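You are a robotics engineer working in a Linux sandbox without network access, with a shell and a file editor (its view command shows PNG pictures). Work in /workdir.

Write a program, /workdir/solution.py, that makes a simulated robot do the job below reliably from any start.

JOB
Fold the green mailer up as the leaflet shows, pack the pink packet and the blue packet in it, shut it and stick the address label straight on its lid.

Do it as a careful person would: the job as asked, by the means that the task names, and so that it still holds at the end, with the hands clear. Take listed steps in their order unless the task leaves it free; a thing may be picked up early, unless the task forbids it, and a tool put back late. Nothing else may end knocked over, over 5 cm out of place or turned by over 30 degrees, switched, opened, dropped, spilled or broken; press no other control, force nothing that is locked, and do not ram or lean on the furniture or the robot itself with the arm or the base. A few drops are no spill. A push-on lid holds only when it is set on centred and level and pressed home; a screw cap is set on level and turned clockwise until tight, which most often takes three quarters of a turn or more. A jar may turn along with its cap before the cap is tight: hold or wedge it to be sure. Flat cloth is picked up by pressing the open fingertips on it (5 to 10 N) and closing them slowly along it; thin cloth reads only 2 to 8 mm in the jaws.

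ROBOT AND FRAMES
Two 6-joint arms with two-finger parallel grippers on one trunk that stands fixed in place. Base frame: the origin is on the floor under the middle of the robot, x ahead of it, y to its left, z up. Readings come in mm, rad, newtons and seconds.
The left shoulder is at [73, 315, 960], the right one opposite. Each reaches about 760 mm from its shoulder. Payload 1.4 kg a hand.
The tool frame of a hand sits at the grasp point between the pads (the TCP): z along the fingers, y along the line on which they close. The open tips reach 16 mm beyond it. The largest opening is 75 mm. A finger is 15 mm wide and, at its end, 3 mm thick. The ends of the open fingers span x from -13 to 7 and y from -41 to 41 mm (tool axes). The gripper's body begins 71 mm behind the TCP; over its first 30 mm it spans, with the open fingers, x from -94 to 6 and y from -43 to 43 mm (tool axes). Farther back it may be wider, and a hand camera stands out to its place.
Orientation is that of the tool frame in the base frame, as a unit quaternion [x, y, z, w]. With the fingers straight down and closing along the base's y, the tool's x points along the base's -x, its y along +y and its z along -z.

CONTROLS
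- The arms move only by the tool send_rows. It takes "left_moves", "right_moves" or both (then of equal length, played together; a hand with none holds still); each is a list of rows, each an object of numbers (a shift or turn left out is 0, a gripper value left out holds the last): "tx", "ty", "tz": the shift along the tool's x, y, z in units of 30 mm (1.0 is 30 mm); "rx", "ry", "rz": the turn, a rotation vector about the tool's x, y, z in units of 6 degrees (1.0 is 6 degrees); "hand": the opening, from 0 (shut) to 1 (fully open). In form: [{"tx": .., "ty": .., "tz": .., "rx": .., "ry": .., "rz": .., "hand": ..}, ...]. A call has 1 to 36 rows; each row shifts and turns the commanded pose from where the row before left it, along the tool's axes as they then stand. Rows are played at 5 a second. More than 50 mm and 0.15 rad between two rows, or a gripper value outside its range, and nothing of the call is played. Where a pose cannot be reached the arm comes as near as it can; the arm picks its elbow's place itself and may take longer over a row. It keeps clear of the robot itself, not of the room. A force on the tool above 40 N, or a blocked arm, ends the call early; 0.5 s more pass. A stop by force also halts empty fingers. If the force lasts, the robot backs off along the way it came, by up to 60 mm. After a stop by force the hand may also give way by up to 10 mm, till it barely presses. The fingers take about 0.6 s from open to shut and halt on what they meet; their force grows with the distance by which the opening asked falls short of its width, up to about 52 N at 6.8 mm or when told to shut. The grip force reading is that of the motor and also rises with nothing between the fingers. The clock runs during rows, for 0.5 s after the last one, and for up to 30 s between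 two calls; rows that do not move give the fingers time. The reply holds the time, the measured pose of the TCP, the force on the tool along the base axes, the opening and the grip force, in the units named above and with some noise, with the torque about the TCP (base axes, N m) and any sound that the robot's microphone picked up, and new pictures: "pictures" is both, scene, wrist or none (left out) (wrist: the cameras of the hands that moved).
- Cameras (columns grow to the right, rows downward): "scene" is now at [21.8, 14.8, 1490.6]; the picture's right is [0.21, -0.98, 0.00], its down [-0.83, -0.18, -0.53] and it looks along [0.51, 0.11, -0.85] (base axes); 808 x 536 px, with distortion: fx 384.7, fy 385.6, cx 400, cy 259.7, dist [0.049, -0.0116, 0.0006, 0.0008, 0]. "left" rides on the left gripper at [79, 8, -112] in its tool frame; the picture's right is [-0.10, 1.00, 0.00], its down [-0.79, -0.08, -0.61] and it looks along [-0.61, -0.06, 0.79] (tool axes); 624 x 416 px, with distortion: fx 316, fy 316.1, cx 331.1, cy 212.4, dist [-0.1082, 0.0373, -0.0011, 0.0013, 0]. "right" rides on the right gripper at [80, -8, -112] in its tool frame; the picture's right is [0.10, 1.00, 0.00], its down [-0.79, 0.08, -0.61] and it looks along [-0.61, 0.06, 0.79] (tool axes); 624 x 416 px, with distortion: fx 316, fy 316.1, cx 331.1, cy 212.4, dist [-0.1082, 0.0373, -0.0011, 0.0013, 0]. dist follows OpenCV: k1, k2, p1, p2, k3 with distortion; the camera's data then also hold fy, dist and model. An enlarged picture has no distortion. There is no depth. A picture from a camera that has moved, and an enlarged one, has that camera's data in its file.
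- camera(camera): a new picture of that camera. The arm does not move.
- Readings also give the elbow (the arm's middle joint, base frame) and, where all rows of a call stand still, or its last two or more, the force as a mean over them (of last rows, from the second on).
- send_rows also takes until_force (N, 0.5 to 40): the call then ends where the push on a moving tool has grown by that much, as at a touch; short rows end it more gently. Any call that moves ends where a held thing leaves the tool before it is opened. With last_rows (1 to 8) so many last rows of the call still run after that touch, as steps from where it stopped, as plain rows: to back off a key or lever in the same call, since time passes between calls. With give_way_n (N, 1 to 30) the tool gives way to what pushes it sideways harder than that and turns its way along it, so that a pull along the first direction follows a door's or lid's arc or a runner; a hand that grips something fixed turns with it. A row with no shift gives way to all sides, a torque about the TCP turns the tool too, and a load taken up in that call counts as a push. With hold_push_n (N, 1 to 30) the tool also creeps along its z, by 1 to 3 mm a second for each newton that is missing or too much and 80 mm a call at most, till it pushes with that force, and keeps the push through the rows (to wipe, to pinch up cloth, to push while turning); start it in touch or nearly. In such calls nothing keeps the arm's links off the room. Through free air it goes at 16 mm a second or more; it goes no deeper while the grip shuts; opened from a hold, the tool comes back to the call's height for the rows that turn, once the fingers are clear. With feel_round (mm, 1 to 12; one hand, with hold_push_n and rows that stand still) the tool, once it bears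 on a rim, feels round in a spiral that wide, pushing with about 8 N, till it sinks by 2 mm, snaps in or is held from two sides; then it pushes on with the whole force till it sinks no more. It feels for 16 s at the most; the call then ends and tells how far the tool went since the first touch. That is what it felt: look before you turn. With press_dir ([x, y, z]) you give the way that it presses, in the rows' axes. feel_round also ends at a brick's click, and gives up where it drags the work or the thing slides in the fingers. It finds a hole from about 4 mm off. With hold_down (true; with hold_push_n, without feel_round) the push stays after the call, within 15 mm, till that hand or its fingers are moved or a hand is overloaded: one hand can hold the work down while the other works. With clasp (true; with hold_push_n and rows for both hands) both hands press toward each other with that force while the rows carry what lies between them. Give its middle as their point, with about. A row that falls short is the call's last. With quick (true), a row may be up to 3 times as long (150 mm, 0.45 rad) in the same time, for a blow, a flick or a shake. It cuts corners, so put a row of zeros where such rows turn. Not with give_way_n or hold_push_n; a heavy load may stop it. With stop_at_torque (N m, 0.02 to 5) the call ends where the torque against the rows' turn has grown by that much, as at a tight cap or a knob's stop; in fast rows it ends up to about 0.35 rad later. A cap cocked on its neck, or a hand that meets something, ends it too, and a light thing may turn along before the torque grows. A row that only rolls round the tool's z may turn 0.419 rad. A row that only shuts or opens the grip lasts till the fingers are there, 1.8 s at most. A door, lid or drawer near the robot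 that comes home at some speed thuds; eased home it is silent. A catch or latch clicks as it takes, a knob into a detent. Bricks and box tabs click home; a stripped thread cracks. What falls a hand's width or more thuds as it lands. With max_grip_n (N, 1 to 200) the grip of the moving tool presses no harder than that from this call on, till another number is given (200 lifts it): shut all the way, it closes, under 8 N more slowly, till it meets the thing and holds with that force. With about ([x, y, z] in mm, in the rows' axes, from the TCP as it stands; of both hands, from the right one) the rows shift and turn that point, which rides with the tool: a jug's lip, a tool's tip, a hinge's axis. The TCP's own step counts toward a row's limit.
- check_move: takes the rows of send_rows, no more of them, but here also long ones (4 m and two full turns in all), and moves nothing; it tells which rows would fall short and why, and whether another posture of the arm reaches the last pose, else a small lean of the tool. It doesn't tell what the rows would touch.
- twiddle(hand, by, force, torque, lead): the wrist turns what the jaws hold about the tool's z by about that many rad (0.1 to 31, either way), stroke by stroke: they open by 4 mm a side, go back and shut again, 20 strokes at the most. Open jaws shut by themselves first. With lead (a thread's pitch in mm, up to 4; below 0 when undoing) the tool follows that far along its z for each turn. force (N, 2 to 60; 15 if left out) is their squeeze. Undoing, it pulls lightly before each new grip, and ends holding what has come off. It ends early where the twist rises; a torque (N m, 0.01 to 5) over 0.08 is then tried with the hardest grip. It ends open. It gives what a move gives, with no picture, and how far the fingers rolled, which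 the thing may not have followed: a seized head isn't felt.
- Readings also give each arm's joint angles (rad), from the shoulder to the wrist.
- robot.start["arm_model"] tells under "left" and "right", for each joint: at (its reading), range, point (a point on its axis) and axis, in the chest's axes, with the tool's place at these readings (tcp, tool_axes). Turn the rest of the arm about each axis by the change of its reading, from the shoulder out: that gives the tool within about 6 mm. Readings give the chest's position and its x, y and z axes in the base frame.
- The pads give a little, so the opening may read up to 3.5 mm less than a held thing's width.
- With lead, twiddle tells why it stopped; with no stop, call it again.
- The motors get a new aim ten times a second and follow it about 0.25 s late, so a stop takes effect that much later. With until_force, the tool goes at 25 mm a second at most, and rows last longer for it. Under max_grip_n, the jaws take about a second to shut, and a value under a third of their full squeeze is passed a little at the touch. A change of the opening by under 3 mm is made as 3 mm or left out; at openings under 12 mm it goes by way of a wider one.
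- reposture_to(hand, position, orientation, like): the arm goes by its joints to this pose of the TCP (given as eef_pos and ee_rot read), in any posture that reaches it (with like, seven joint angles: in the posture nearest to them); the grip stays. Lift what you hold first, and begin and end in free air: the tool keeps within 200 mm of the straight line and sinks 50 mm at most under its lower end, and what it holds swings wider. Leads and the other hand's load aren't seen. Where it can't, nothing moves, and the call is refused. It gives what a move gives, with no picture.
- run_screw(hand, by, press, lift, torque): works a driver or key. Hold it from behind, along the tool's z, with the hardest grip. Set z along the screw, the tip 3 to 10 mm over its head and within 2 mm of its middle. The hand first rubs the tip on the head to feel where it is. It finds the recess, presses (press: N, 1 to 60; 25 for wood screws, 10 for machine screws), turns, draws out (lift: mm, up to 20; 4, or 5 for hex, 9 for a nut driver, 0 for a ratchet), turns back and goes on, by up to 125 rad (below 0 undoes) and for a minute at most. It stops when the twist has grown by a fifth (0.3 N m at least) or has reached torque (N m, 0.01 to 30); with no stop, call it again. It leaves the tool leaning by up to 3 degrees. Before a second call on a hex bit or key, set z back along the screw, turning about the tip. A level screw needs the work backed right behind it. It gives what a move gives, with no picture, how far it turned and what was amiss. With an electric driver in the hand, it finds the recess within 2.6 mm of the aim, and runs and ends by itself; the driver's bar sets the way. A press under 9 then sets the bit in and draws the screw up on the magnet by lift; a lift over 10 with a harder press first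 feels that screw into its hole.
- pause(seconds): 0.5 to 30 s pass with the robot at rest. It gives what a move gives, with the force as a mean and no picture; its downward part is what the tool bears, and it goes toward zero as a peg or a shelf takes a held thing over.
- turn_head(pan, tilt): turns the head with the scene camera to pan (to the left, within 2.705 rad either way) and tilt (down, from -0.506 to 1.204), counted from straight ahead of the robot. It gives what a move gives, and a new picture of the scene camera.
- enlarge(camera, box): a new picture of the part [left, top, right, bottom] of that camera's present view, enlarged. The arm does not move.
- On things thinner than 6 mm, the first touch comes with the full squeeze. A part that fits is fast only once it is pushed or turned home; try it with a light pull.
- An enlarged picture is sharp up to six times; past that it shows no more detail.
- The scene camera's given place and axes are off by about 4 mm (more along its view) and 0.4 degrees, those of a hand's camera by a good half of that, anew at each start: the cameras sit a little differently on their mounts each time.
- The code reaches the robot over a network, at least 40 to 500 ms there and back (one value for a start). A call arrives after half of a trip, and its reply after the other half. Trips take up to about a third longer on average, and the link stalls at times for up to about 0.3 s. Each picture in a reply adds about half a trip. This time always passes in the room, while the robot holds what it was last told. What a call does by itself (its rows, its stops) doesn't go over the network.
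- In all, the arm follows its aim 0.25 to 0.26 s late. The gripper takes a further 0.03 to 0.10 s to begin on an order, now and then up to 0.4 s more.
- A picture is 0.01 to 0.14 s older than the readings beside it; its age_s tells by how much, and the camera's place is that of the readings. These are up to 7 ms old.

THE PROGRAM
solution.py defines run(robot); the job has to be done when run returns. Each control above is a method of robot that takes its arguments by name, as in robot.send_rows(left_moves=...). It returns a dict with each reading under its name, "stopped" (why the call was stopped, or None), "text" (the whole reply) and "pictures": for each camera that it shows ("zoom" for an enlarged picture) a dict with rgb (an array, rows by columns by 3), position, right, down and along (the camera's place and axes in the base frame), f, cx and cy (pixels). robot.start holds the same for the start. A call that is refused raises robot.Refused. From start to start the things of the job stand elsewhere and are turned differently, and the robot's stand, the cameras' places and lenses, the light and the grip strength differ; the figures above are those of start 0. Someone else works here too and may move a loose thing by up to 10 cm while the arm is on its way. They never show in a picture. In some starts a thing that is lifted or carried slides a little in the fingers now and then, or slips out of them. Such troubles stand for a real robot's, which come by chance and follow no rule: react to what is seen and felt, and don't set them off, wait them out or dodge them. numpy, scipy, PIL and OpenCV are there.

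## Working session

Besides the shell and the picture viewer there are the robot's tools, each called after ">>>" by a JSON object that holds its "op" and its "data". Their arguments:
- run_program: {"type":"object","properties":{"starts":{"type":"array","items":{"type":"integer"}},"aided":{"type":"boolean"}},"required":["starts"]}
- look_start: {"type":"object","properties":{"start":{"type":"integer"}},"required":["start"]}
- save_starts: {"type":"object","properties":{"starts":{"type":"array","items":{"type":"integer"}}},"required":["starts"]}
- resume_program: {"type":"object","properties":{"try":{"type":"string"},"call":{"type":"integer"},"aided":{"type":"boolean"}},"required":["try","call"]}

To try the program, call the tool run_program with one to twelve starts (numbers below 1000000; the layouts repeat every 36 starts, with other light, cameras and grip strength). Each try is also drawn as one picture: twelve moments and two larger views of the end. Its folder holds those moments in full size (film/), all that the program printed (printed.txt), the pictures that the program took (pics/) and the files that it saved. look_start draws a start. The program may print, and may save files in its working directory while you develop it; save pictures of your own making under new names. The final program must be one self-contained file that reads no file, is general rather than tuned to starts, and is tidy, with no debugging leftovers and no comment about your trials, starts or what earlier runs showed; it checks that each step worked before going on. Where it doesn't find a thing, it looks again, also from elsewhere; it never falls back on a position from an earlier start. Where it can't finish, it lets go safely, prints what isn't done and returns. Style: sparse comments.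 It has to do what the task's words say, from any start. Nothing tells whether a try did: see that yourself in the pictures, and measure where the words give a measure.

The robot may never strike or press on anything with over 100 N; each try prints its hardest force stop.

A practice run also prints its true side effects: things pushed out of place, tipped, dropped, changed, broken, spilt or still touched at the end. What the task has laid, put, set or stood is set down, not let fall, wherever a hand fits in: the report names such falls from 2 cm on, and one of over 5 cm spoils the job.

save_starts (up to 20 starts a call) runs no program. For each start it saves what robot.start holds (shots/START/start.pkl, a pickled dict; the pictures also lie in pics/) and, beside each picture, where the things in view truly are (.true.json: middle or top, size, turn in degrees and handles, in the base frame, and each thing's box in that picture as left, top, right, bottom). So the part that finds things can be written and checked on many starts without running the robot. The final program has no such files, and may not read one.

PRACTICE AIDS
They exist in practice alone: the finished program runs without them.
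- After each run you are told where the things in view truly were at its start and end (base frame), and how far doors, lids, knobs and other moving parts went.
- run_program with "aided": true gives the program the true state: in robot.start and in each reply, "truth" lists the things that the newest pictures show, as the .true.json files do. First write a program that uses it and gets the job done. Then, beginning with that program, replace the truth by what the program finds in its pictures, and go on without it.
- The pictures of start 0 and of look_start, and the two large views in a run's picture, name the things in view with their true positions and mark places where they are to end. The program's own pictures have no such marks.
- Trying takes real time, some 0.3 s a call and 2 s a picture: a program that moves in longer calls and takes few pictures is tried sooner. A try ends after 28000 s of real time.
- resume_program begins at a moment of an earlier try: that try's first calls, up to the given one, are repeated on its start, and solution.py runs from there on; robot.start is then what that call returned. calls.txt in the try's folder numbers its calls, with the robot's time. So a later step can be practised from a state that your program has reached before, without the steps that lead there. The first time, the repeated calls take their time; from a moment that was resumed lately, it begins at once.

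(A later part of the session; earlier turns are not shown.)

```bash
cd /workdir && ls && wc -l src/*.py
```

```text
build.py
calib0.py
calib1.py
calib2.py
calib3.py
calib4.py
calib5.py
dry.py
fit25.py
gen_cal.py
kin.py
last.sh
mont.py
pics
rect.py
runs
shots
solution.py
src
start0
stiff.py
summ.py
tmp
   48 src/blank.py
    4 src/cal25.py
  348 src/core.py
   75 src/dev.py
   15 src/e1.py
   44 src/e10.py
   23 src/e11.py
   52 src/e12.py
   20 src/e2.py
   22 src/e3.py
   29 src/e4.py
   57 src/e5.py
   13 src/e6.py
   35 src/e7.py
   18 src/e8.py
   23 src/e9.py
   82 src/ex.py
   14 src/f1.py
   60 src/shape.py
   39 src/t0.py
 1021 total
```

```bash
cd /workdir && cat src/core.py src/blank.py
```

```text
import math

import cv2
import numpy as np
from scipy.optimize import least_squares
from scipy.spatial import ConvexHull
from scipy.spatial.transform import Rotation

TABLE = 740.0
DOWN = np.diag([-1.0, 1.0, -1.0])
Q_LOW = np.array([-2.58, -1.535, 0.035, -1.535, 0.035, -2.059])
Q_HIGH = np.array([3.01, 2.059, 3.054, 1.535, 3.106, 2.059])
LAG = np.radians([0.17, 0.5, 0.36, 0.23, 0.34, 0.3])
STIFFNESS = np.array([80.0, 80.0, 80.0, 10.0, 10.0, 10.0])
FLEX = np.radians([0.04, 0.04, 0.04, 0.33, 0.35, 0.1])
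TIP = np.array([1.0, 0.0, 14.5])


class Failed(Exception):
    pass


def unit(v):
    v = np.asarray(v, float)
    return v / np.linalg.norm(v, axis=-1, keepdims=True)


def rot_x(a):
    c, s = math.cos(a), math.sin(a)
    return np.array([[1, 0, 0], [0, c, -s], [0, s, c]])


def rot_y(a):
    c, s = math.cos(a), math.sin(a)
    return np.array([[c, 0, s], [0, 1, 0], [-s, 0, c]])


def rot_z(a):
    c, s = math.cos(a), math.sin(a)
    return np.array([[c, -s, 0], [s, c, 0], [0, 0, 1]])


def rot_exp(v):
    return cv2.Rodrigues(np.asarray(v, float))[0]


def rot_log(R):
    return Rotation.from_matrix(R).as_rotvec()


def frame(R=None, p=(0, 0, 0)):
    T = np.eye(4)
    if R is not None:
        T[:3, :3] = R
    T[:3, 3] = p
    return T


def inverse(T):
    return frame(T[:3, :3].T, -T[:3, :3].T @ T[:3, 3])


def apply(T, p):
    return np.asarray(p, float) @ T[:3, :3].T + T[:3, 3]


def nudge(x, about=(0, 0, 0)):
    R = rot_exp(x[3:6])
    return frame(R, x[:3] + np.asarray(about) - R @ about)


def shifted(T, d):
    return frame(T[:3, :3], T[:3, 3] + d)


def blend(A, B, s):
    R = A[:3, :3] @ rot_exp(s * rot_log(A[:3, :3].T @ B[:3, :3]))
    return frame(R, A[:3, 3] + s * (B[:3, 3] - A[:3, 3]))


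def gap(A, B):
    c = (np.trace(A[:3, :3].T @ B[:3, :3]) - 1) / 2
    return np.linalg.norm(B[:3, 3] - A[:3, 3]), math.acos(min(1.0, max(-1.0, c)))


def wrap(a):
    return (a + math.pi) % (2 * math.pi) - math.pi


def attitude(yaw=0.0, pitch=0.0, roll=0.0):
    """Fingers down at zero; pitch swings them along the heading, roll to its left (degrees)."""
    return rot_z(math.radians(yaw)) @ rot_y(-math.radians(pitch)) @ rot_x(math.radians(roll)) @ DOWN


class Arm:
    """Kinematics of one arm, with the errors between its readings and its true pose."""

    def __init__(self, name):
        self.name = name
        self.side = 1 if name == "left" else -1
        self.shoulder = np.array([60.0, 300.0 * self.side, 960.0])
        self.offset = np.zeros(6)
        self.base = np.eye(4)
        self.mount = np.eye(4)
        self.trim = np.zeros(6)
        self.way = np.zeros(6)
        self.lead = np.zeros(6)
        self.grip = 1.0
        self.q = self.aim = self.sent = None

    def links(self, q):
        s = self.side
        yaw = rot_z(-s * q[0])
        shoulder = self.shoulder + yaw @ [20, 0, 0]
        elbow = shoulder + yaw @ rot_y(q[1]) @ [0, 0, 264]
        wrist = elbow + yaw @ rot_y(q[1] + q[2]) @ [-60, 0, 245]
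        R = yaw @ rot_y(q[1] + q[2] + q[3] - math.pi)
        knuckle = wrist - 74 * R[:, 2]
        R = R @ rot_x(s * (q[4] - math.pi / 2)) @ rot_z(s * q[5]) @ DOWN
        return frame(R, knuckle + R @ [44, 0, 166.3]), np.array([shoulder, elbow, wrist, knuckle])

    def joints_for(self, T):
        s = self.side
        d = apply(T, [-44, 0, -166.3]) - self.shoulder
        heading = math.atan2(d[1], d[0])
        M = rot_z(-heading) @ T[:3, :3] @ DOWN
        tilt = math.atan2(M[0, 2], M[2, 2])
        r = math.hypot(d[0], d[1]) - 20 + 74 * math.sin(tilt)
        z = d[2] + 74 * math.cos(tilt)
        reach, fore = math.hypot(r, z), math.hypot(245, 60)
        bend = math.acos(max(-1.0, min(1.0, (reach ** 2 - 264 ** 2 - fore ** 2) / (2 * 264 * fore))))
        q2 = math.atan2(r, z) - math.atan2(fore * math.sin(bend), 264 + fore * math.cos(bend))
        q3 = bend + math.atan2(60, 245)
        return np.array([-s * heading, q2, q3, tilt + math.pi - q2 - q3,
                         math.pi / 2 - s * math.asin(M[1, 2]), s * math.atan2(M[1, 0], M[1, 1])])

    def sag(self, q):
        T, (shoulder, elbow, wrist, knuckle) = self.links(q)
        out = np.array([math.cos(q[0]), -self.side * math.sin(q[0]), 0])
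        mass = apply(T, [-35, 0, -105])
        lever = mass - knuckle
        weight = np.array([-lever[1], lever[0], 0]) * 0.00687
        turn = unit(np.cross([-out[1], out[0], 0], wrist - knuckle)) * self.side
        g = np.array([0, (5.5 * elbow + 16.5 * wrist + 3.4 * knuckle + 6.9 * mass - 32.3 * shoulder) @ out / 1000 + 1.4,
                      0, (5.6 * knuckle + 6.87 * mass - 12.47 * wrist) @ out / 1000,
                      weight @ turn, -self.side * weight @ T[:3, 2]])
        return np.radians(g * [0, 0.04, 0, 0.33, 0.35, 0.1] + np.tanh(g / 0.03) * [0, 0, 0, 0.09, 0.05, 0.15])

    def true_pose(self, q, way=0.0):
        return self.base @ self.links(q + self.offset + self.sag(q) - [0.0023 * way, 0, 0, 0, 0, 0])[0]

    def solve(self, T):
        q = self.joints_for(inverse(self.base) @ T) - self.offset
        return q - self.sag(q)

    def levers(self, q, at=TIP):
        """Joint torques (N m) per newton at a tool point."""
        T, (shoulder, elbow, wrist, knuckle) = self.links(q)
        s, p = self.side, apply(T, at)
        across = np.array([s * math.sin(q[0]), math.cos(q[0]), 0])
        axes = [[0, 0, -s], across, across, across, s * unit(np.cross(across, wrist - knuckle)), -s * T[:3, 2]]
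        return np.cross(axes, p - np.array([self.shoulder, shoulder, elbow, wrist, knuckle, knuckle])) / 1000

    def lean(self, q, force, at=TIP):
        """How far the command must lead the joints for the tool point to exert this force."""
        return self.levers(q, at) @ force * (1 / STIFFNESS + FLEX)

    def exerted(self, at=TIP):
        """The force that a tool point exerts, judged by how far the joints trail their command."""
        trail = (self.joints_for(self.sent) - self.q) / LAG
        return np.linalg.lstsq(self.levers(self.q, at) / (STIFFNESS * LAG)[:, None], trail, rcond=None)[0]

    def shortfall(self, at=TIP):
        """The further force at a tool point that would bring it to its goal."""
        return np.linalg.solve(self.give(at) + np.eye(3), self.miss(at))

    def give(self, at=TIP):
        """How far (mm) a tool point yields to each newton."""
        J = self.levers(self.q, at)
        return 1000 * J.T @ (J / STIFFNESS[:, None])

    def miss(self, at=TIP):
        return apply(self.goal, at) - apply(self.pose, at)

    def slack(self, q):
        """Distance (rad) to the nearest joint limit or to the stretched elbow."""
        return min((q - Q_LOW).min(), (Q_HIGH - q).min(), q[2] - 0.4)

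    def check(self, qs):
        worst = min(qs, key=self.slack)
        if self.slack(worst) < -0.02:
            raise Failed(f"the {self.name} arm does not reach (joints {np.round(worst, 2).tolist()})")
        return qs

    @property
    def pose(self):
        load = (self.aim + self.lead - self.q) * STIFFNESS * self.lead.any()
        return self.true_pose(self.q - FLEX * load, self.way[0])

    @property
    def goal(self):
        return self.true_pose(self.aim)


class Body:
    """The robot, commanded in true poses."""

    def __init__(self, robot):
        self.robot = robot
        self.left, self.right = self.arms = Arm("left"), Arm("right")
        self.take(robot.start)
        for arm in self.arms:
            self.resync(arm)

    def take(self, reply):
        self.reply = reply
        for arm in self.arms:
            n = arm.name
            if n + "_eef_pos" not in reply:
                continue
            arm.read = frame(Rotation.from_quat(reply[n + "_ee_rot"]).as_matrix(), reply[n + "_eef_pos"])
            arm.q = np.array(reply[n + "_joint angles"])[[0, 1, 3, 4, 5, 6]]
            arm.force = np.array(reply.get(n + "_mean force", reply[n + "_wrist_force"]))
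            arm.opening = reply[n + "_opening"]
        return reply

    def resync(self, arm):
        arm.sent, arm.aim, arm.trim, arm.lead = arm.read.copy(), arm.q.copy(), np.zeros(6), np.zeros(6)

    def rows(self, arm, steps):
        out = []
        for q, grip, lead in steps:
            arm.way = np.clip(arm.way + (q - arm.aim) / 0.004, -1, 1)
            arm.trim = arm.trim * np.exp(-np.abs(q - arm.aim) / 0.05)
            arm.aim, arm.lead = q, lead
            T = arm.links(q + arm.trim + LAG * arm.way + lead)[0]
            step = inverse(arm.sent) @ T
            arm.sent = T
            values = np.r_[step[:3, 3] / 30, np.degrees(rot_log(step[:3, :3])) / 6]
            row = dict(zip(("tx", "ty", "tz", "rx", "ry", "rz"), values.tolist()))
            if grip is not None:
                row["hand"] = arm.grip = float(grip)
            out.append(row)
        return out

    def parted(self, paths, grips, leads):
        """Each arm's (joints, grip, lead) row by row, with long steps cut up."""
        n = len(next(iter(paths.values())))
        steps = {a: [(a.aim, None, a.lead)] for a in paths}
        for i in range(n):
            ends = {a: (qs[i], leads[a][i] if a in leads else a.lead) for a, qs in paths.items()}
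            starts = {a: steps[a][-1] for a in paths}
            sizes = [gap(a.links(starts[a][0] + starts[a][2])[0], a.links(q + lead)[0]) for a, (q, lead) in ends.items()]
            parts = max(1, *(math.ceil(max(d / 36, turn / 0.11)) for d, turn in sizes))
            for arm, (q, lead) in ends.items():
                q0, _, lead0 = starts[arm]
                grip = grips[arm][i] if np.ndim(grips.get(arm)) else grips.get(arm)
                steps[arm] += [(q0 + (q - q0) * k / parts, grip, lead0 + (lead - lead0) * k / parts)
                               for k in range(1, parts + 1)]
        return {a: rows[1:] for a, rows in steps.items()}

    def play(self, paths, grips=None, leads=None, **options):
        """Play joint paths of equal length, one per arm."""
        steps = self.parted(paths, grips or {}, leads or {})
        for i in range(0, len(next(iter(steps.values()))), 36):
            moves = {a.name + "_moves": self.rows(a, rows[i:i + 36]) for a, rows in steps.items()}
            reply = self.take(self.robot.send_rows(**moves, **options))
            if reply["stopped"] or "out of reach" in reply["text"]:
                for arm in paths:
                    self.resync(arm)
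                return False
        return True

    def push(self, arm, poses, force, at=TIP, step=30.0, rows=4, grip=None):
        """Follow the poses while the force exerted at the tool point goes over to this one."""
        qs = self.line(arm, poses, step, 0.1) if poses else [arm.aim]
        qs += qs[-1:] * (rows - len(qs))
        share = [min(1.0, (i + 1) / rows) for i in range(len(qs))]
        leads = [(1 - s) * arm.lead + s * arm.lean(q, np.asarray(force, float), at) for q, s in zip(qs, share)]
        return self.play({arm: qs}, {arm: grip}, {arm: leads})

    def steer(self, arm, poses, forces, at=TIP, grip=None):
        """Follow the poses, one a row, exerting these forces at the tool point."""
        qs = [arm.solve(T) for T in poses]
        arm.check(qs)
        return self.play({arm: qs}, {arm: grip}, {arm: [arm.lean(q, f, at) for q, f in zip(qs, forces)]})

    def stride(self, arm, T, force, at=TIP, rows=2, grip=None):
        """Go over to this pose and this force at the tool point in a few rows."""
        q, = arm.check([arm.solve(T)])
        lead, shares = arm.lean(q, np.asarray(force, float), at), np.arange(1, rows + 1) / rows
        return self.play({arm: [arm.aim + s * (q - arm.aim) for s in shares]}, {arm: grip},
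                         {arm: [arm.lead + s * (lead - arm.lead) for s in shares]})

    def line(self, arm, poses, step, turn):
        """Joint path through the poses in straight pieces."""
        out, last = [], arm.goal
        for T in poses:
            d, a = gap(last, T)
            n = max(1, math.ceil(max(d / step, a / turn)))
            out += [arm.solve(blend(last, T, (i + 1) / n)) for i in range(n)]
            last = T
        return arm.check(out)

    def move(self, arm, poses, step=30.0, turn=0.12, grip=None, **options):
        poses = [poses] if isinstance(poses, np.ndarray) else poses
        return self.play({arm: self.line(arm, poses, step, turn)}, {arm: grip}, **options)

    def sweep(self, arm, q, start=None):
        """Joint path that is straight in joint space."""
        start = arm.aim if start is None else start
        n = max(1, math.ceil(np.abs(q - start).max() / 0.1))
        while True:
            qs = [start + (q - start) * i / n for i in range(n + 1)]
            poses = [arm.links(k)[0] for k in qs]
            if all(d < 38 and a < 0.115 for d, a in map(gap, poses, poses[1:])):
                return qs[1:]
            n += 1 + n // 6

    def swing(self, targets, grips=None):
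        paths = {a: self.sweep(a, q) for a, q in targets.items()}
        n = max(map(len, paths.values()))
        return self.play({a: p + p[-1:] * (n - len(p)) for a, p in paths.items()}, grips)

    def hold(self, arm, rows=1, grip=None, **options):
        return self.play({arm: [arm.aim] * rows}, {arm: grip}, **options)

    def settle(self, *arms, tolerance=1.0, tries=4):
        """Work the joints against their friction until the free hands stand where they were sent."""
        for _ in range(tries):
            late = [a for a in arms if gap(a.true_pose(a.q), a.goal)[0] > tolerance]
            if not late:
                break
            for arm in late:
                miss = arm.aim - arm.q
                off, way = np.abs(miss) > 0.0012, np.sign(miss)
                further = off & (arm.way * way > 0.9)
                arm.trim = np.clip(np.where(further, arm.trim + 0.8 * miss, arm.trim * np.where(off, 0.5, 1)), -0.02, 0.02)
                arm.way = np.where(off, way, arm.way)
            self.play({a: [a.aim] for a in late})


def aimed(point, z, x, at=TIP):
    """Pose with the fingers along z, the camera side toward x and the tool point `at` on point."""
    z = unit(z)
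    x = unit(np.asarray(x, float) - np.dot(x, z) * z)
    R = np.column_stack([x, np.cross(z, x), z])
    return frame(R, np.asarray(point, float) - R @ at)
def mirrored(points):
    return [(-u, v) for u, v in points][::-1]


def symmetric(points):
    return points + mirrored(points)


def blank_panels():
    """Panels by name: parent, a point on the crease, the direction away from it, and the outline."""
    ear = [(85.4, 62.7), (136, 62.7), (139.5, 65.6), (139.5, 104.3), (115.3, 118), (85.4, 120.5)]
    panels = {
        "base": (None, (0, 0), (0, 0), symmetric([(88.5, -59), (88.5, 59)])),
        "front": ("base", (0, -59), (0, -1),
                  symmetric([(5.2, -113.1), (9.1, -117), (10.5, -122.2), (85.4, -122.2), (85.4, -59)])),
        "back": ("base", (0, 59), (0, 1), symmetric([(85.4, 59), (85.4, 122)])),
        "lid": ("back", (0, 122), (0, 1), symmetric([(77.3, 122), (77.3, 236.4)])),
        "tuck": ("lid", (0, 236.4), (0, 1),
                 symmetric([(72, 236.4), (72, 271.5), (70.2, 279.8), (65.8, 286.9), (59, 291.8), (50.5, 293.4)])),
    }
    right = {
        "front ear": ("front", 85.4, [(u, -v) for u, v in ear][::-1]),
        "back ear": ("back", 85.4, ear),
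        "wing": ("lid", 77.3, [(77.3, 124), (93.7, 130.8), (104, 138.4), (117, 152.8), (130.7, 173.5),
                               (130.7, 211.6), (77.3, 229.6)]),
        "outer": ("base", 88.5, [(88.5, -60.1), (151.3, -60.1), (151.3, 60.1), (88.5, 60.1)]),
        "top": ("outer", 151.3, [(151.3, -56.1), (158, -56.1), (158, 56.1), (151.3, 56.1)]),
        "inner": ("top", 158, [(158, -56), (219.1, -53), (219.1, 53), (158, 56)]),
    }
    for s in (1, -1):
        for name, (parent, u, outline) in right.items():
            parent = (parent, s) if parent in right else parent
            panels[name, s] = (parent, (s * u, 0), (s, 0), outline if s > 0 else mirrored(outline))
    return panels


PANELS = blank_panels()
CARD = 3.0


def folded(angles):
    """Each panel's move from its place in the flat blank, for crease angles in degrees."""
    poses = {}
    for name, (parent, point, away, _) in PANELS.items():
        turn = math.radians(angles.get(name, 0.0)) * np.array([away[1], -away[0], 0])
        own = nudge(np.r_[0, 0, 0, turn], np.r_[point, CARD / 2])
        poses[name] = poses[parent] @ own if parent else own
    return poses
```

```bash
cd /workdir && cat src/dev.py src/ex.py src/e12.py src/shape.py src/cal25.py build.py
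```

```text
import pickle, base64, sys
np.set_printoptions(precision=1, suppress=True, linewidth=170)
LOG = None
def log(*a):
    global LOG
    LOG = LOG or open('log.txt', 'w')
    print(*a, file=LOG, flush=True)
def show(b, tag, *arms):
    for a in arms:
        log(tag, a.name, 't', b.reply.get('t'), 'tip', apply(a.pose, [0, 0, 16]), 'err', a.pose[:3, 3] - a.goal[:3, 3], 'F', a.force, 'X', a.exerted(), 'open', a.opening, b.reply['stopped'] or '', [l for l in b.reply['text'].split('\n') if 'sound' in l or 'heard' in l or 'click' in l] or '')
SHORT = lambda n: ''.join(w[0] for w in n.split()[2:-1]) + n.split()[-1][:3]
def angles(r):
    o = []
    for t in r.get('truth', []):
        if 'now' in t and abs(t['now'])>.5: o.append(SHORT(t['name'])+'=%.1f'%t['now'])
        if t['name'] == 'green mailer': o.insert(0, f"{t['centre']} {t['yaw']} tilt {t['tilt']}")
    return ' '.join(o)
NSNAP = [0]
def snap(b, tag, cam='scene', box=None):
    r = b.robot.enlarge(camera=cam, box=box) if box else b.robot.camera(camera=cam)
    c = r['pictures']['zoom' if box else cam]
    cv2.imwrite(f's{NSNAP[0]:03d}_{tag}.png', c['rgb'][:, :, ::-1]); NSNAP[0] += 1
    log('  ', tag, angles(r))
    return r
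_take = Body.take
def take(self, reply):
    odd = [l for l in reply['text'].split('\n') if not l.startswith(('t:', 'left_', 'right_', 'chest', 'head pan', 'taken')) and not ('joints allow' in l and '[0.0, 0.0]' not in l and '[0.0, -0.0]' not in l) and 'times;' not in l]
    if odd: log('!!', reply.get('t'), ' | '.join(odd)[:400])
    _take(self, reply)
    for a in self.arms:
        if a.sent is not None and a.name+'_ft_torque' in reply: REC.append((a.name, reply['t'], a.joints_for(a.sent), a.q, a.force, np.array(reply[a.name+'_ft_torque'])))
    return reply
REC=[]
Body.take = take
sin=lambda d:math.sin(math.radians(d)); cos=lambda d:math.cos(math.radians(d))
def true_blank(b):
    r=b.robot.camera(camera='scene')
    for t in r['truth']:
        if t['name']=='green mailer':
            log('blank',t['centre'],t['yaw'])
            return frame(rot_z(math.radians(t['yaw'])),[t['centre'][0],t['centre'][1],740])
import io, zlib, time
T0 = time.time()
class Counted:
    def __init__(self, robot, n=0): self._r, self._n = robot, n; self.start, self.Refused = robot.start, robot.Refused
    def __getattr__(self, name):
        f = getattr(self._r, name)
        def call(**k):
            self._n += 1
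            return f(**k)
        return call
class _P(pickle.Pickler):
    def persistent_id(self, o):
        if isinstance(o, Counted): return 'robot'
        if isinstance(o, type) and globals().get(o.__name__) is o and o.__module__ == Body.__module__: return o.__name__
def checkpoint(b, name):
    f = io.BytesIO(); keep = b.reply; b.reply = {k: v for k, v in keep.items() if k != 'pictures'}; _P(f).dump(b); b.reply = keep
    pickle.dump((b.robot._n, zlib.compress(f.getvalue())), open(f'ck_{name}.pkl', 'wb')); log('== ck', name, 'call', b.robot._n, 't', b.reply.get('t'), 'real %.0f' % (time.time() - T0))
def restore(robot):
    n, blob = pickle.loads(base64.b64decode(RESUME[1])); robot = Counted(robot, n)
    class U(pickle.Unpickler):
        def persistent_load(self, k): return robot if k == 'robot' else globals()[k]
    return U(io.BytesIO(zlib.decompress(blob))).load()
def staged(robot, make, stages):
    names = [s.__name__ for s in stages]
    if RESUME: b = restore(robot); i = names.index(RESUME[2] or RESUME[0])
    else: b = make(Counted(robot)); i = 0
    for k, s in enumerate(stages[i:]):
        if k: checkpoint(b, s.__name__)
        try: s(b)
        except Failed as e:
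            if DRY: raise
            log('FAILED', e); break
    checkpoint(b, 'end'); pickle.dump(REC, open('rec.pkl', 'wb'))
DRY=False
def make(robot):
    b=Body(robot); preset(b); b.angles={}; return b
def both(b,TL,TR,n): b.play({a:[a.solve(blend(a.goal,T,(i+1)/n)) for i in range(n)] for a,T in zip(b.arms,(TL,TR))})
def along(heading,pitch):
    """fingers' direction and camera side for a hand pitched toward heading (mailer frame, 0=+u)"""
    return [cos(heading)*sin(pitch),sin(heading)*sin(pitch),-cos(pitch)],[-cos(heading),-sin(heading),0]
def drag(b):
    L,R=b.arms
    HL=aimed([-70,30,3],[sin(35),0,-cos(35)],[0,-1,0]); HR=aimed([70,30,3],[-sin(35),0,-cos(35)],[0,-1,0])
    b.B=B=frame(rot_z(-math.pi/2),[390,-8.6,740])
    b.swing({L:L.solve(shifted(B@HL,[0,0,60])),R:R.solve(shifted(B@HR,[0,0,60]))},{L:0,R:0})
    both(b,shifted(B@HL,[0,0,-12]),shifted(B@HR,[0,0,-12]),8)
    B2=shifted(B,[50,0,0])
    both(b,shifted(B2@HL,[0,0,-12]),shifted(B2@HR,[0,0,-12]),8)
    both(b,shifted(B2@HL,[0,0,80]),shifted(B2@HR,[0,0,80]),8)
    b.B=shifted(B,[25,0,0]); b.B=true_blank(b)
def pin(b,a,H,force,grip=0):
    b.swing({a:a.solve(shifted(H,[0,0,45]))},{a:grip}); b.move(a,shifted(H,[0,0,4])); b.settle(a)
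    b.push(a,[H],[0,0,-force]); show(b,'pin',a)
def unpin(b,a,up=60):
    b.push(a,[],[0,0,0],rows=3); b.move(a,shifted(a.goal,[0,0,up]))
def watcher(b,a,eye,target,up=(0,0,1)):
    """put the hand camera at eye looking at target (mailer frame)"""
    C=np.array([79,8*a.side,-112.]); look=unit([-.61,-.06*a.side,.79]); down=unit([-.79,-.08*a.side,-.61]); down=unit(down-look*(down@look))
    d=unit(np.subtract(target,eye)); dn=-unit(np.array(up,float)-d*(d@up))
    Rm=np.column_stack([d,dn,np.cross(d,dn)])@np.column_stack([look,down,np.cross(look,down)]).T
    return b.B@frame(Rm,np.array(eye)-Rm@C)
def wrench(a):
    """force and torque exerted about the tip from joint trail"""
    tau=(a.joints_for(a.sent)-a.q-LAG*a.way)*STIFFNESS
    return tau
UP=np.array([0,0,1.])
def turn(axis,deg): return rot_exp(math.radians(deg)*unit(axis))
def edge_lift(b,a,crease,out,length,cam,pitch=0,top=32,H=24,N=14):
    B=b.B; out=np.array(out,float); crease=np.array(crease,float); axis=np.cross(out,UP)
    R0=aimed([0,0,0],-UP,cam)[:3,:3]@rot_y(-math.radians(pitch)); s=np.sign(R0[:,1]@out)
    o=min(72,length+10); x=1+min(4,pitch/4)
    IN=np.array([x,-s*(o/2+1),14.5]); OUT=np.array([x,s*o/2,14.5])
    def pose(t,p,at): Rm=turn(axis,t)@R0; return B@frame(Rm,p-Rm@at)
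    O=lambda d,w:pose(-6,crease+out*(length+d)+UP*w,OUT)
    E=lambda t,w=3:pose(t,crease+out*(length-4-o)+UP*w,IN)
    b.swing({a:a.solve(O(8,40))},{a:o/75}); b.move(a,O(8,5)); b.settle(a)
    b.move(a,O(7,1)); b.settle(a,tries=2); b.move(a,O(-3,1),step=2); b.settle(a,tries=2); show(b,'nudged',a)
    b.move(a,E(-2.5),turn=.02); b.push(a,[E(-2.5)],[0,0,-H],IN+[0,s*6,0]); show(b,'down',a)
    b.hold(a,3,0,max_grip_n=N); show(b,'shut',a)
    b.push(a,[E(t) for t in np.arange(1,top+.1,3)],[0,0,-H],IN); show(b,'up',a); snap(b,'up',a.name)
    b.hold(a,2,min(1,(o+4)/75)); b.push(a,[E(top-8,6)],[0,0,0],rows=3); b.play({a:[a.solve(E(10,45))]},{a:1},max_grip_n=200); snap(b,'free',a.name)
def place(b,x,y,yaw,pts=((-125,0),(125,0)),H=7):
    B=b.B; y0=math.atan2(B[1,0],B[0,0]); y1=math.radians(yaw)
    def at(s): return frame(rot_z(y0+s*wrap(y1-y0)),B[:3,3]+s*(np.array([x,y,740])-B[:3,3]))
    tip=lambda a,s,w=3:apply(at(s),[*pts[a.side<0],w])
    def Q(a,s,w): return a.solve(aimed(tip(a,s,w),[.25,-.25*a.side,-1],[-1,0,0]))
    def go(ss,ws,fs):
        P={a:[Q(a,s,w) for s,w in zip(ss,ws)] for a in b.arms}
        b.play(P,None,{a:[a.lean(q,f*(D[a]-UP*H)) for q,f in zip(P[a],fs)] for a in b.arms})
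    b.swing({a:Q(a,0,50) for a in b.arms},{a:0 for a in b.arms}); D={a:np.zeros(3) for a in b.arms}
    go([0]*5,[30,15,6,3,3],[0,0,0,.5,1])
    n=int(max(np.linalg.norm(tip(a,1)-tip(a,0)) for a in b.arms)/15)+1
    D={a:unit(tip(a,.1)-tip(a,0))*.5*H for a in b.arms}
    for s in list(np.arange(1,n+1)/n)+[1]*3:
        go([s,s],[3,3],[1,1])
        for a in b.arms:
            d=D[a]+.7*a.shortfall()*[1,1,0]; D[a]=d*min(1,1.2*H/np.linalg.norm(d))
    show(b,'dragged',*b.arms); go([1]*5,[3,3,20,45,70],[.5,0,0,0,0])
    b.B=at(1); b.B=true_blank(b)
def moment(k,a,rest=0): return k*max(0,min(a-rest,.44*a+5))
def arc(b,a,pose,angles,hinge,axis,torque,at=TIP,key=None,band=(-5,5),limit=5,tol=4):
    B=b.B; h=apply(B,hinge); ax=B[:3,:3]@unit(axis); slip=np.zeros(2); extra=0.
    def polar(p): d=p-h; r=d-ax*(d@ax); return np.linalg.norm(r),d@ax,unit(r)
    for i,t in enumerate(angles):
        T=pose(t); rho,along_,rad=polar(apply(T,at)); tang=np.cross(ax,rad); last=i==len(angles)-1
        for k in range(6 if last else 3):
            b.stride(a,shifted(T,rad*slip[0]+ax*slip[1]),(torque(t)/(rho+slip[0])+extra)*tang,at,1 if k else 2)
            r1,a1,rad1=polar(apply(a.pose,at)); lag=-rho*math.atan2(rad1@tang,rad1@rad)
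            if DRY: lag=0
            else: slip=np.clip([r1-rho,a1-along_],[band[0],-5],[band[1],5])
            extra=np.clip(extra+lag*(.8/(tang@a.give(at)@tang+1)+.04),-limit,limit)
            log('  arc%d'%t,'lag %.1f rho %.1f ax %.1f F %.1f extra %.1f'%(lag,r1,a1-along_,torque(t)/rho,extra))
            if lag<(1.5 if last else tol): break
        if key: b.angles[key]=t
        if DRY: show(b,'arc%d'%t,a)
        if lag>15: snap(b,'failed',a.name); raise Failed('arc')
def first(b): b.B=frame(rot_z(-math.pi/2),[390,-8.6,740]); place(b,420,0,-72)
def lift(b):
    L,R=b.arms
    b.swing({L:L.solve(b.B@aimed([-120,20,90],*along(0,35)))})
    edge_lift(b,R,[45,-59,0],[0,-1,0],63.2,[1,0,0],top=32); b.B=true_blank(b)
def front(b):
    L,R=b.arms; B=b.B; b.angles={'front':12}
    o=26; P=np.array([4,o/2,14.5]); al=30
    Rm=aimed([0,0,0],[0,sin(al),-cos(al)],[1,0,0])[:3,:3]@rot_y(-math.radians(28))
    E=lambda v,w:B@frame(Rm,np.array([40,v,w])-Rm@P)
    b.swing({R:R.solve(E(-135,50))},{R:o/75})
    pin(b,L,B@aimed([-18,27,3],*along(-8,43)),20,0)
    b.move(R,E(-130,6)); b.settle(R); show(b,'front',R)
    def A(a):
        s=np.interp(a,[35,60],[8,15])
        if a+al<90: return -59-63*cos(a)+s*sin(al)-1.5*sin(a),1.5+63*sin(a)-s*cos(al)-1.5*cos(a)
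        return -59-(63-s)*cos(a)-1.5*sin(a),1.5+(63-s)*sin(a)-1.5*cos(a)
    b.move(R,E(-118,6),step=4); show(b,'in',R)
    arc(b,R,lambda a:E(*A(a)),[22,35,48,60,72,84,96,108,120,132,142],[0,-59,1.5],[-1,0,0],lambda a:moment(4.7,a,12),P,'front')
    snap(b,'top','right'); b.robot.pause(seconds=30); snap(b,'dwell','right')
    b.push(R,[E(*A(a)) for a in(120,100,80)],[0,0,0],P,step=10,rows=8); b.move(R,E(-90,100)); b.angles['front']=85; show(b,'off',R); snap(b,'off','right'); unpin(b,L,80); b.B=true_blank(b)
def Hd(B,p,el,yaw=0): return B@aimed(p,[cos(el)*cos(yaw),cos(el)*sin(yaw),-sin(el)],[0,-1,0])
def Fk(B,th,u=-70,rho=52): return Hd(B,np.array([u,59,1.5])+turn([1,0,0],th)@[0,rho,-(3+4*sin(th))],np.interp(th,[20,40,90,140],[32,22,22,45]))
FO=74; FP=np.array([3,FO/2,14.5])
def fork(B,p,el,roll):
    z=np.array([cos(el),0,-sin(el)]); R0=aimed([0,0,0],z,[0,-1,0])[:3,:3]; assert R0[2,1]<0
    Rm=turn(z,roll)@R0; return B@frame(Rm,np.array(p)-Rm@FP)
def Fo(B,th): return fork(B,np.array([-75,59,1.5])+turn([1,0,0],th)@[0,52,-2.5],np.interp(th,[30,60,105],[26,20,20]),np.interp(th,[30,60,105],[20,35,60]))
def under(b):
    L,R=b.arms; B=b.B
    G=lambda w,lean=0:B@aimed([30,-60+lean*.8,w],[-sin(25),-sin(lean),-cos(25)],[1,0,0],[0,0,0])
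    b.swing({R:R.solve(G(100)),L:L.solve(fork(B,[-165,108,60],26,10))},{R:.5,L:FO/75}); b.move(R,G(45),step=15); b.settle(R,tries=1); b.hold(R,1,0); show(b,'pinch',R)
    b.move(L,fork(B,[-165,128,26],26,10))
    b.push(R,[G(150,10)],[0,0,.4],step=15); snap(b,'lifted','left'); b.angles={'back':32,'front':85}
    b.move(L,[fork(B,[-140,112,26],26,10),Fo(B,31)],step=12); show(b,'in',L); snap(b,'in','left')
    b.push(R,[G(46)],[0,0,0],step=15); b.hold(R,1,.5); b.move(R,G(100)); b.B=true_blank(b)
def back(b):
    L,R=b.arms; B=b.B
    H=B@aimed([52,-20,5],*along(180,42)); b.move(R,shifted(H,[0,0,95]),grip=0)
    pin(b,R,H,20,0); b.B=B=true_blank(b)
    arc(b,L,lambda t:Fo(B,t),[38,50,62,76,88,98],[0,59,1.5],[1,0,0],lambda a:moment(4.7,a)+27*cos(a),FP,key='back'); snap(b,'up','left')
    b.push(L,[Fo(B,a) for a in(90,75,60,45,35)],[0,0,0],rows=5); b.angles['back']=52; unpin(b,R,25); snap(b,'rest','left')
    T=Fo(B,35); b.move(L,shifted(T,-85*T[:3,2])); b.move(L,Hd(B,[-160,125,30],22),grip=0)
def over(b):
    L,R=b.arms; B=b.B
    pin(b,R,B@aimed([168,-12,5],*along(180,40)),20,.6)
    b.move(L,[Hd(B,[-90,122,30],22),Hd(B,[-70,112,32],22)],step=15); show(b,'again',L); snap(b,'again','left')
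    arc(b,L,lambda t:Fk(B,t),[48,62,76,90,104,116,126,135,142],[0,59,1.5],[1,0,0],lambda a:moment(4.7,a,52),key='back'); snap(b,'top','left')
    b.robot.pause(seconds=20)
    b.push(L,[Fk(B,a) for a in(130,120,110,100,90,80,70)],[0,0,0],rows=7); b.angles['back']=82
    T=Fk(B,70); b.move(L,shifted(T,-90*T[:3,2])); show(b,'out',L); unpin(b,R,90); snap(b,'free'); b.B=true_blank(b)
def run(robot): staged(robot,make,[first,lift,front,under,back,over])
def block(x, y, z):
    return np.array([[a, b, c] for a in x for b in y for c in z], float)


def rod(p, q, radius):
    p, q = np.asarray(p, float), np.asarray(q, float)
    a = unit(np.cross(q - p, [0.3, 0.5, 0.8]))
    b = unit(np.cross(q - p, a))
    return np.array([end + radius * (math.cos(t) * a + math.sin(t) * b) for end in (p, q) for t in np.arange(12) * math.pi / 6])


class Solid:
    """A convex shape, known by its corners, its faces and points along its edges."""

    def __init__(self, corners, pitch=18.0):
        hull = ConvexHull(corners)
        self.corners = corners
        self.faces = np.unique(hull.equations.round(4), axis=0)
        edges = {tuple(sorted((s[i], s[i - 1]))) for s in hull.simplices for i in range(3)}
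        points = np.concatenate([strung(corners[i], corners[j], pitch) for i, j in edges])
        self.points = np.r_[corners, points[np.unique((points / pitch).round(), axis=0, return_index=True)[1]]]

    def distance(self, points):
        return (points @ self.faces[:, :3].T + self.faces[:, 3]).max(1).min()


def strung(p, q, pitch):
    return np.linspace(p, q, int(np.linalg.norm(np.subtract(q, p)) / pitch) + 2)


FINGER = np.r_[block((-5, 6.5), (0, 2.5), [14.5]), block((-89, 24), (0, 30), [-50]), block((-89, 10), (0, 30), [-70])]
HAND = {
    "plus": Solid(FINGER),
    "minus": Solid(FINGER * [1, -1, 1]),
    "palm": Solid(block((-94, 8), (-43, 43), (-101, -71))),
    "motor": Solid(rod([-44, 0, -100], [-44, 0, -200], 35)),
    "camera": Solid(block((62, 102), (-26, 26), (-135, -100))),
    "bracket": Solid(block((-10, 70), (-8, 8), (-140, -125))),
}


def hand_parts(T, opening):
    """Where each part of a hand is."""
    return {name: shifted(T, T[:3, 1] * opening / 2 * {"plus": 1, "minus": -1}.get(name, 0)) for name in HAND}


def panel_points(outline, pitch=6.0):
    outline = np.array(outline, np.float32)
    (u0, v0), (u1, v1) = outline.min(0), outline.max(0)
    inner = [(u, v) for u in np.arange(u0, u1, 2 * pitch) for v in np.arange(v0, v1, 2 * pitch)
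             if cv2.pointPolygonTest(outline, (float(u), float(v)), False) > 0]
    points = np.concatenate([strung(p, q, pitch) for p, q in zip(outline, np.roll(outline, 1, 0))] + [np.reshape(inner, (-1, 2))])
    return np.c_[points, np.full(len(points), CARD / 2)]


PANEL_POINTS = {name: panel_points(panel[3]) for name, panel in PANELS.items()}


def card_points(B, angles, without=()):
    return np.concatenate([apply(B @ T, PANEL_POINTS[name]) for name, T in folded(angles).items() if name not in without])
CAL={'left': [-0.0030519117538515255, 0.014566806192380774, -0.014395081122608953, -0.022264363153214076, -0.02933013940898483, -0.04249159485486987, -9.096757509497378, 2.0735108330327656, -1.7815188397179256, 0.0002206331142043561, -0.02010833000585454, 0.0030519217756951535, 0.2843578676149401, 0.4639066899944779, -3.305407114654704, 0.0010975998970572402, -0.0018436439030415663, -0.00014001750438530589], 'right': [0.006648172660228581, 0.009301360592267363, 0.006024101854230538, 0.06667583466278017, 0.03619329803889994, 0.059854713366353694, 15.35101330516578, -2.5566063359937505, -4.1487242719653, -0.0004237798329101193, -0.023703883759124956, 0.006648072223902304, 0.7186472847456206, -0.18232342214369843, -2.5764494758312604, -0.0019208113423070914, -0.0060560884004466475, 0.00044552063915297624]}
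def preset(b):
    for a in b.arms:
        p=np.array(CAL[a.name]); a.offset=p[:6]; a.base=nudge(p[6:12],a.shoulder); a.mount=nudge(p[12:18],[79,0,-112])
"""build.py part... [@RUN:checkpoint[:stage]]"""
import sys,glob,base64,pickle
parts=[a for a in sys.argv[1:] if a[0]!='@']; res=[a for a in sys.argv[1:] if a[0]=='@']
s='\n\n'.join(open(f'src/{n}.py').read() for n in parts)
if 'dev' in parts:
    r=None
    if res:
        run,ck,*st=res[0][1:].split(':'); d=glob.glob(f'runs/{int(run):03d}_*')[0]; raw=open(f'{d}/ck_{ck}.pkl','rb').read()
        r=(ck,base64.b64encode(raw).decode(),st[0] if st else None); print('resume',d,'call',pickle.loads(raw)[0])
    s+=f'\nRESUME={r!r}\n'
open('solution.py','w').write(s)
```

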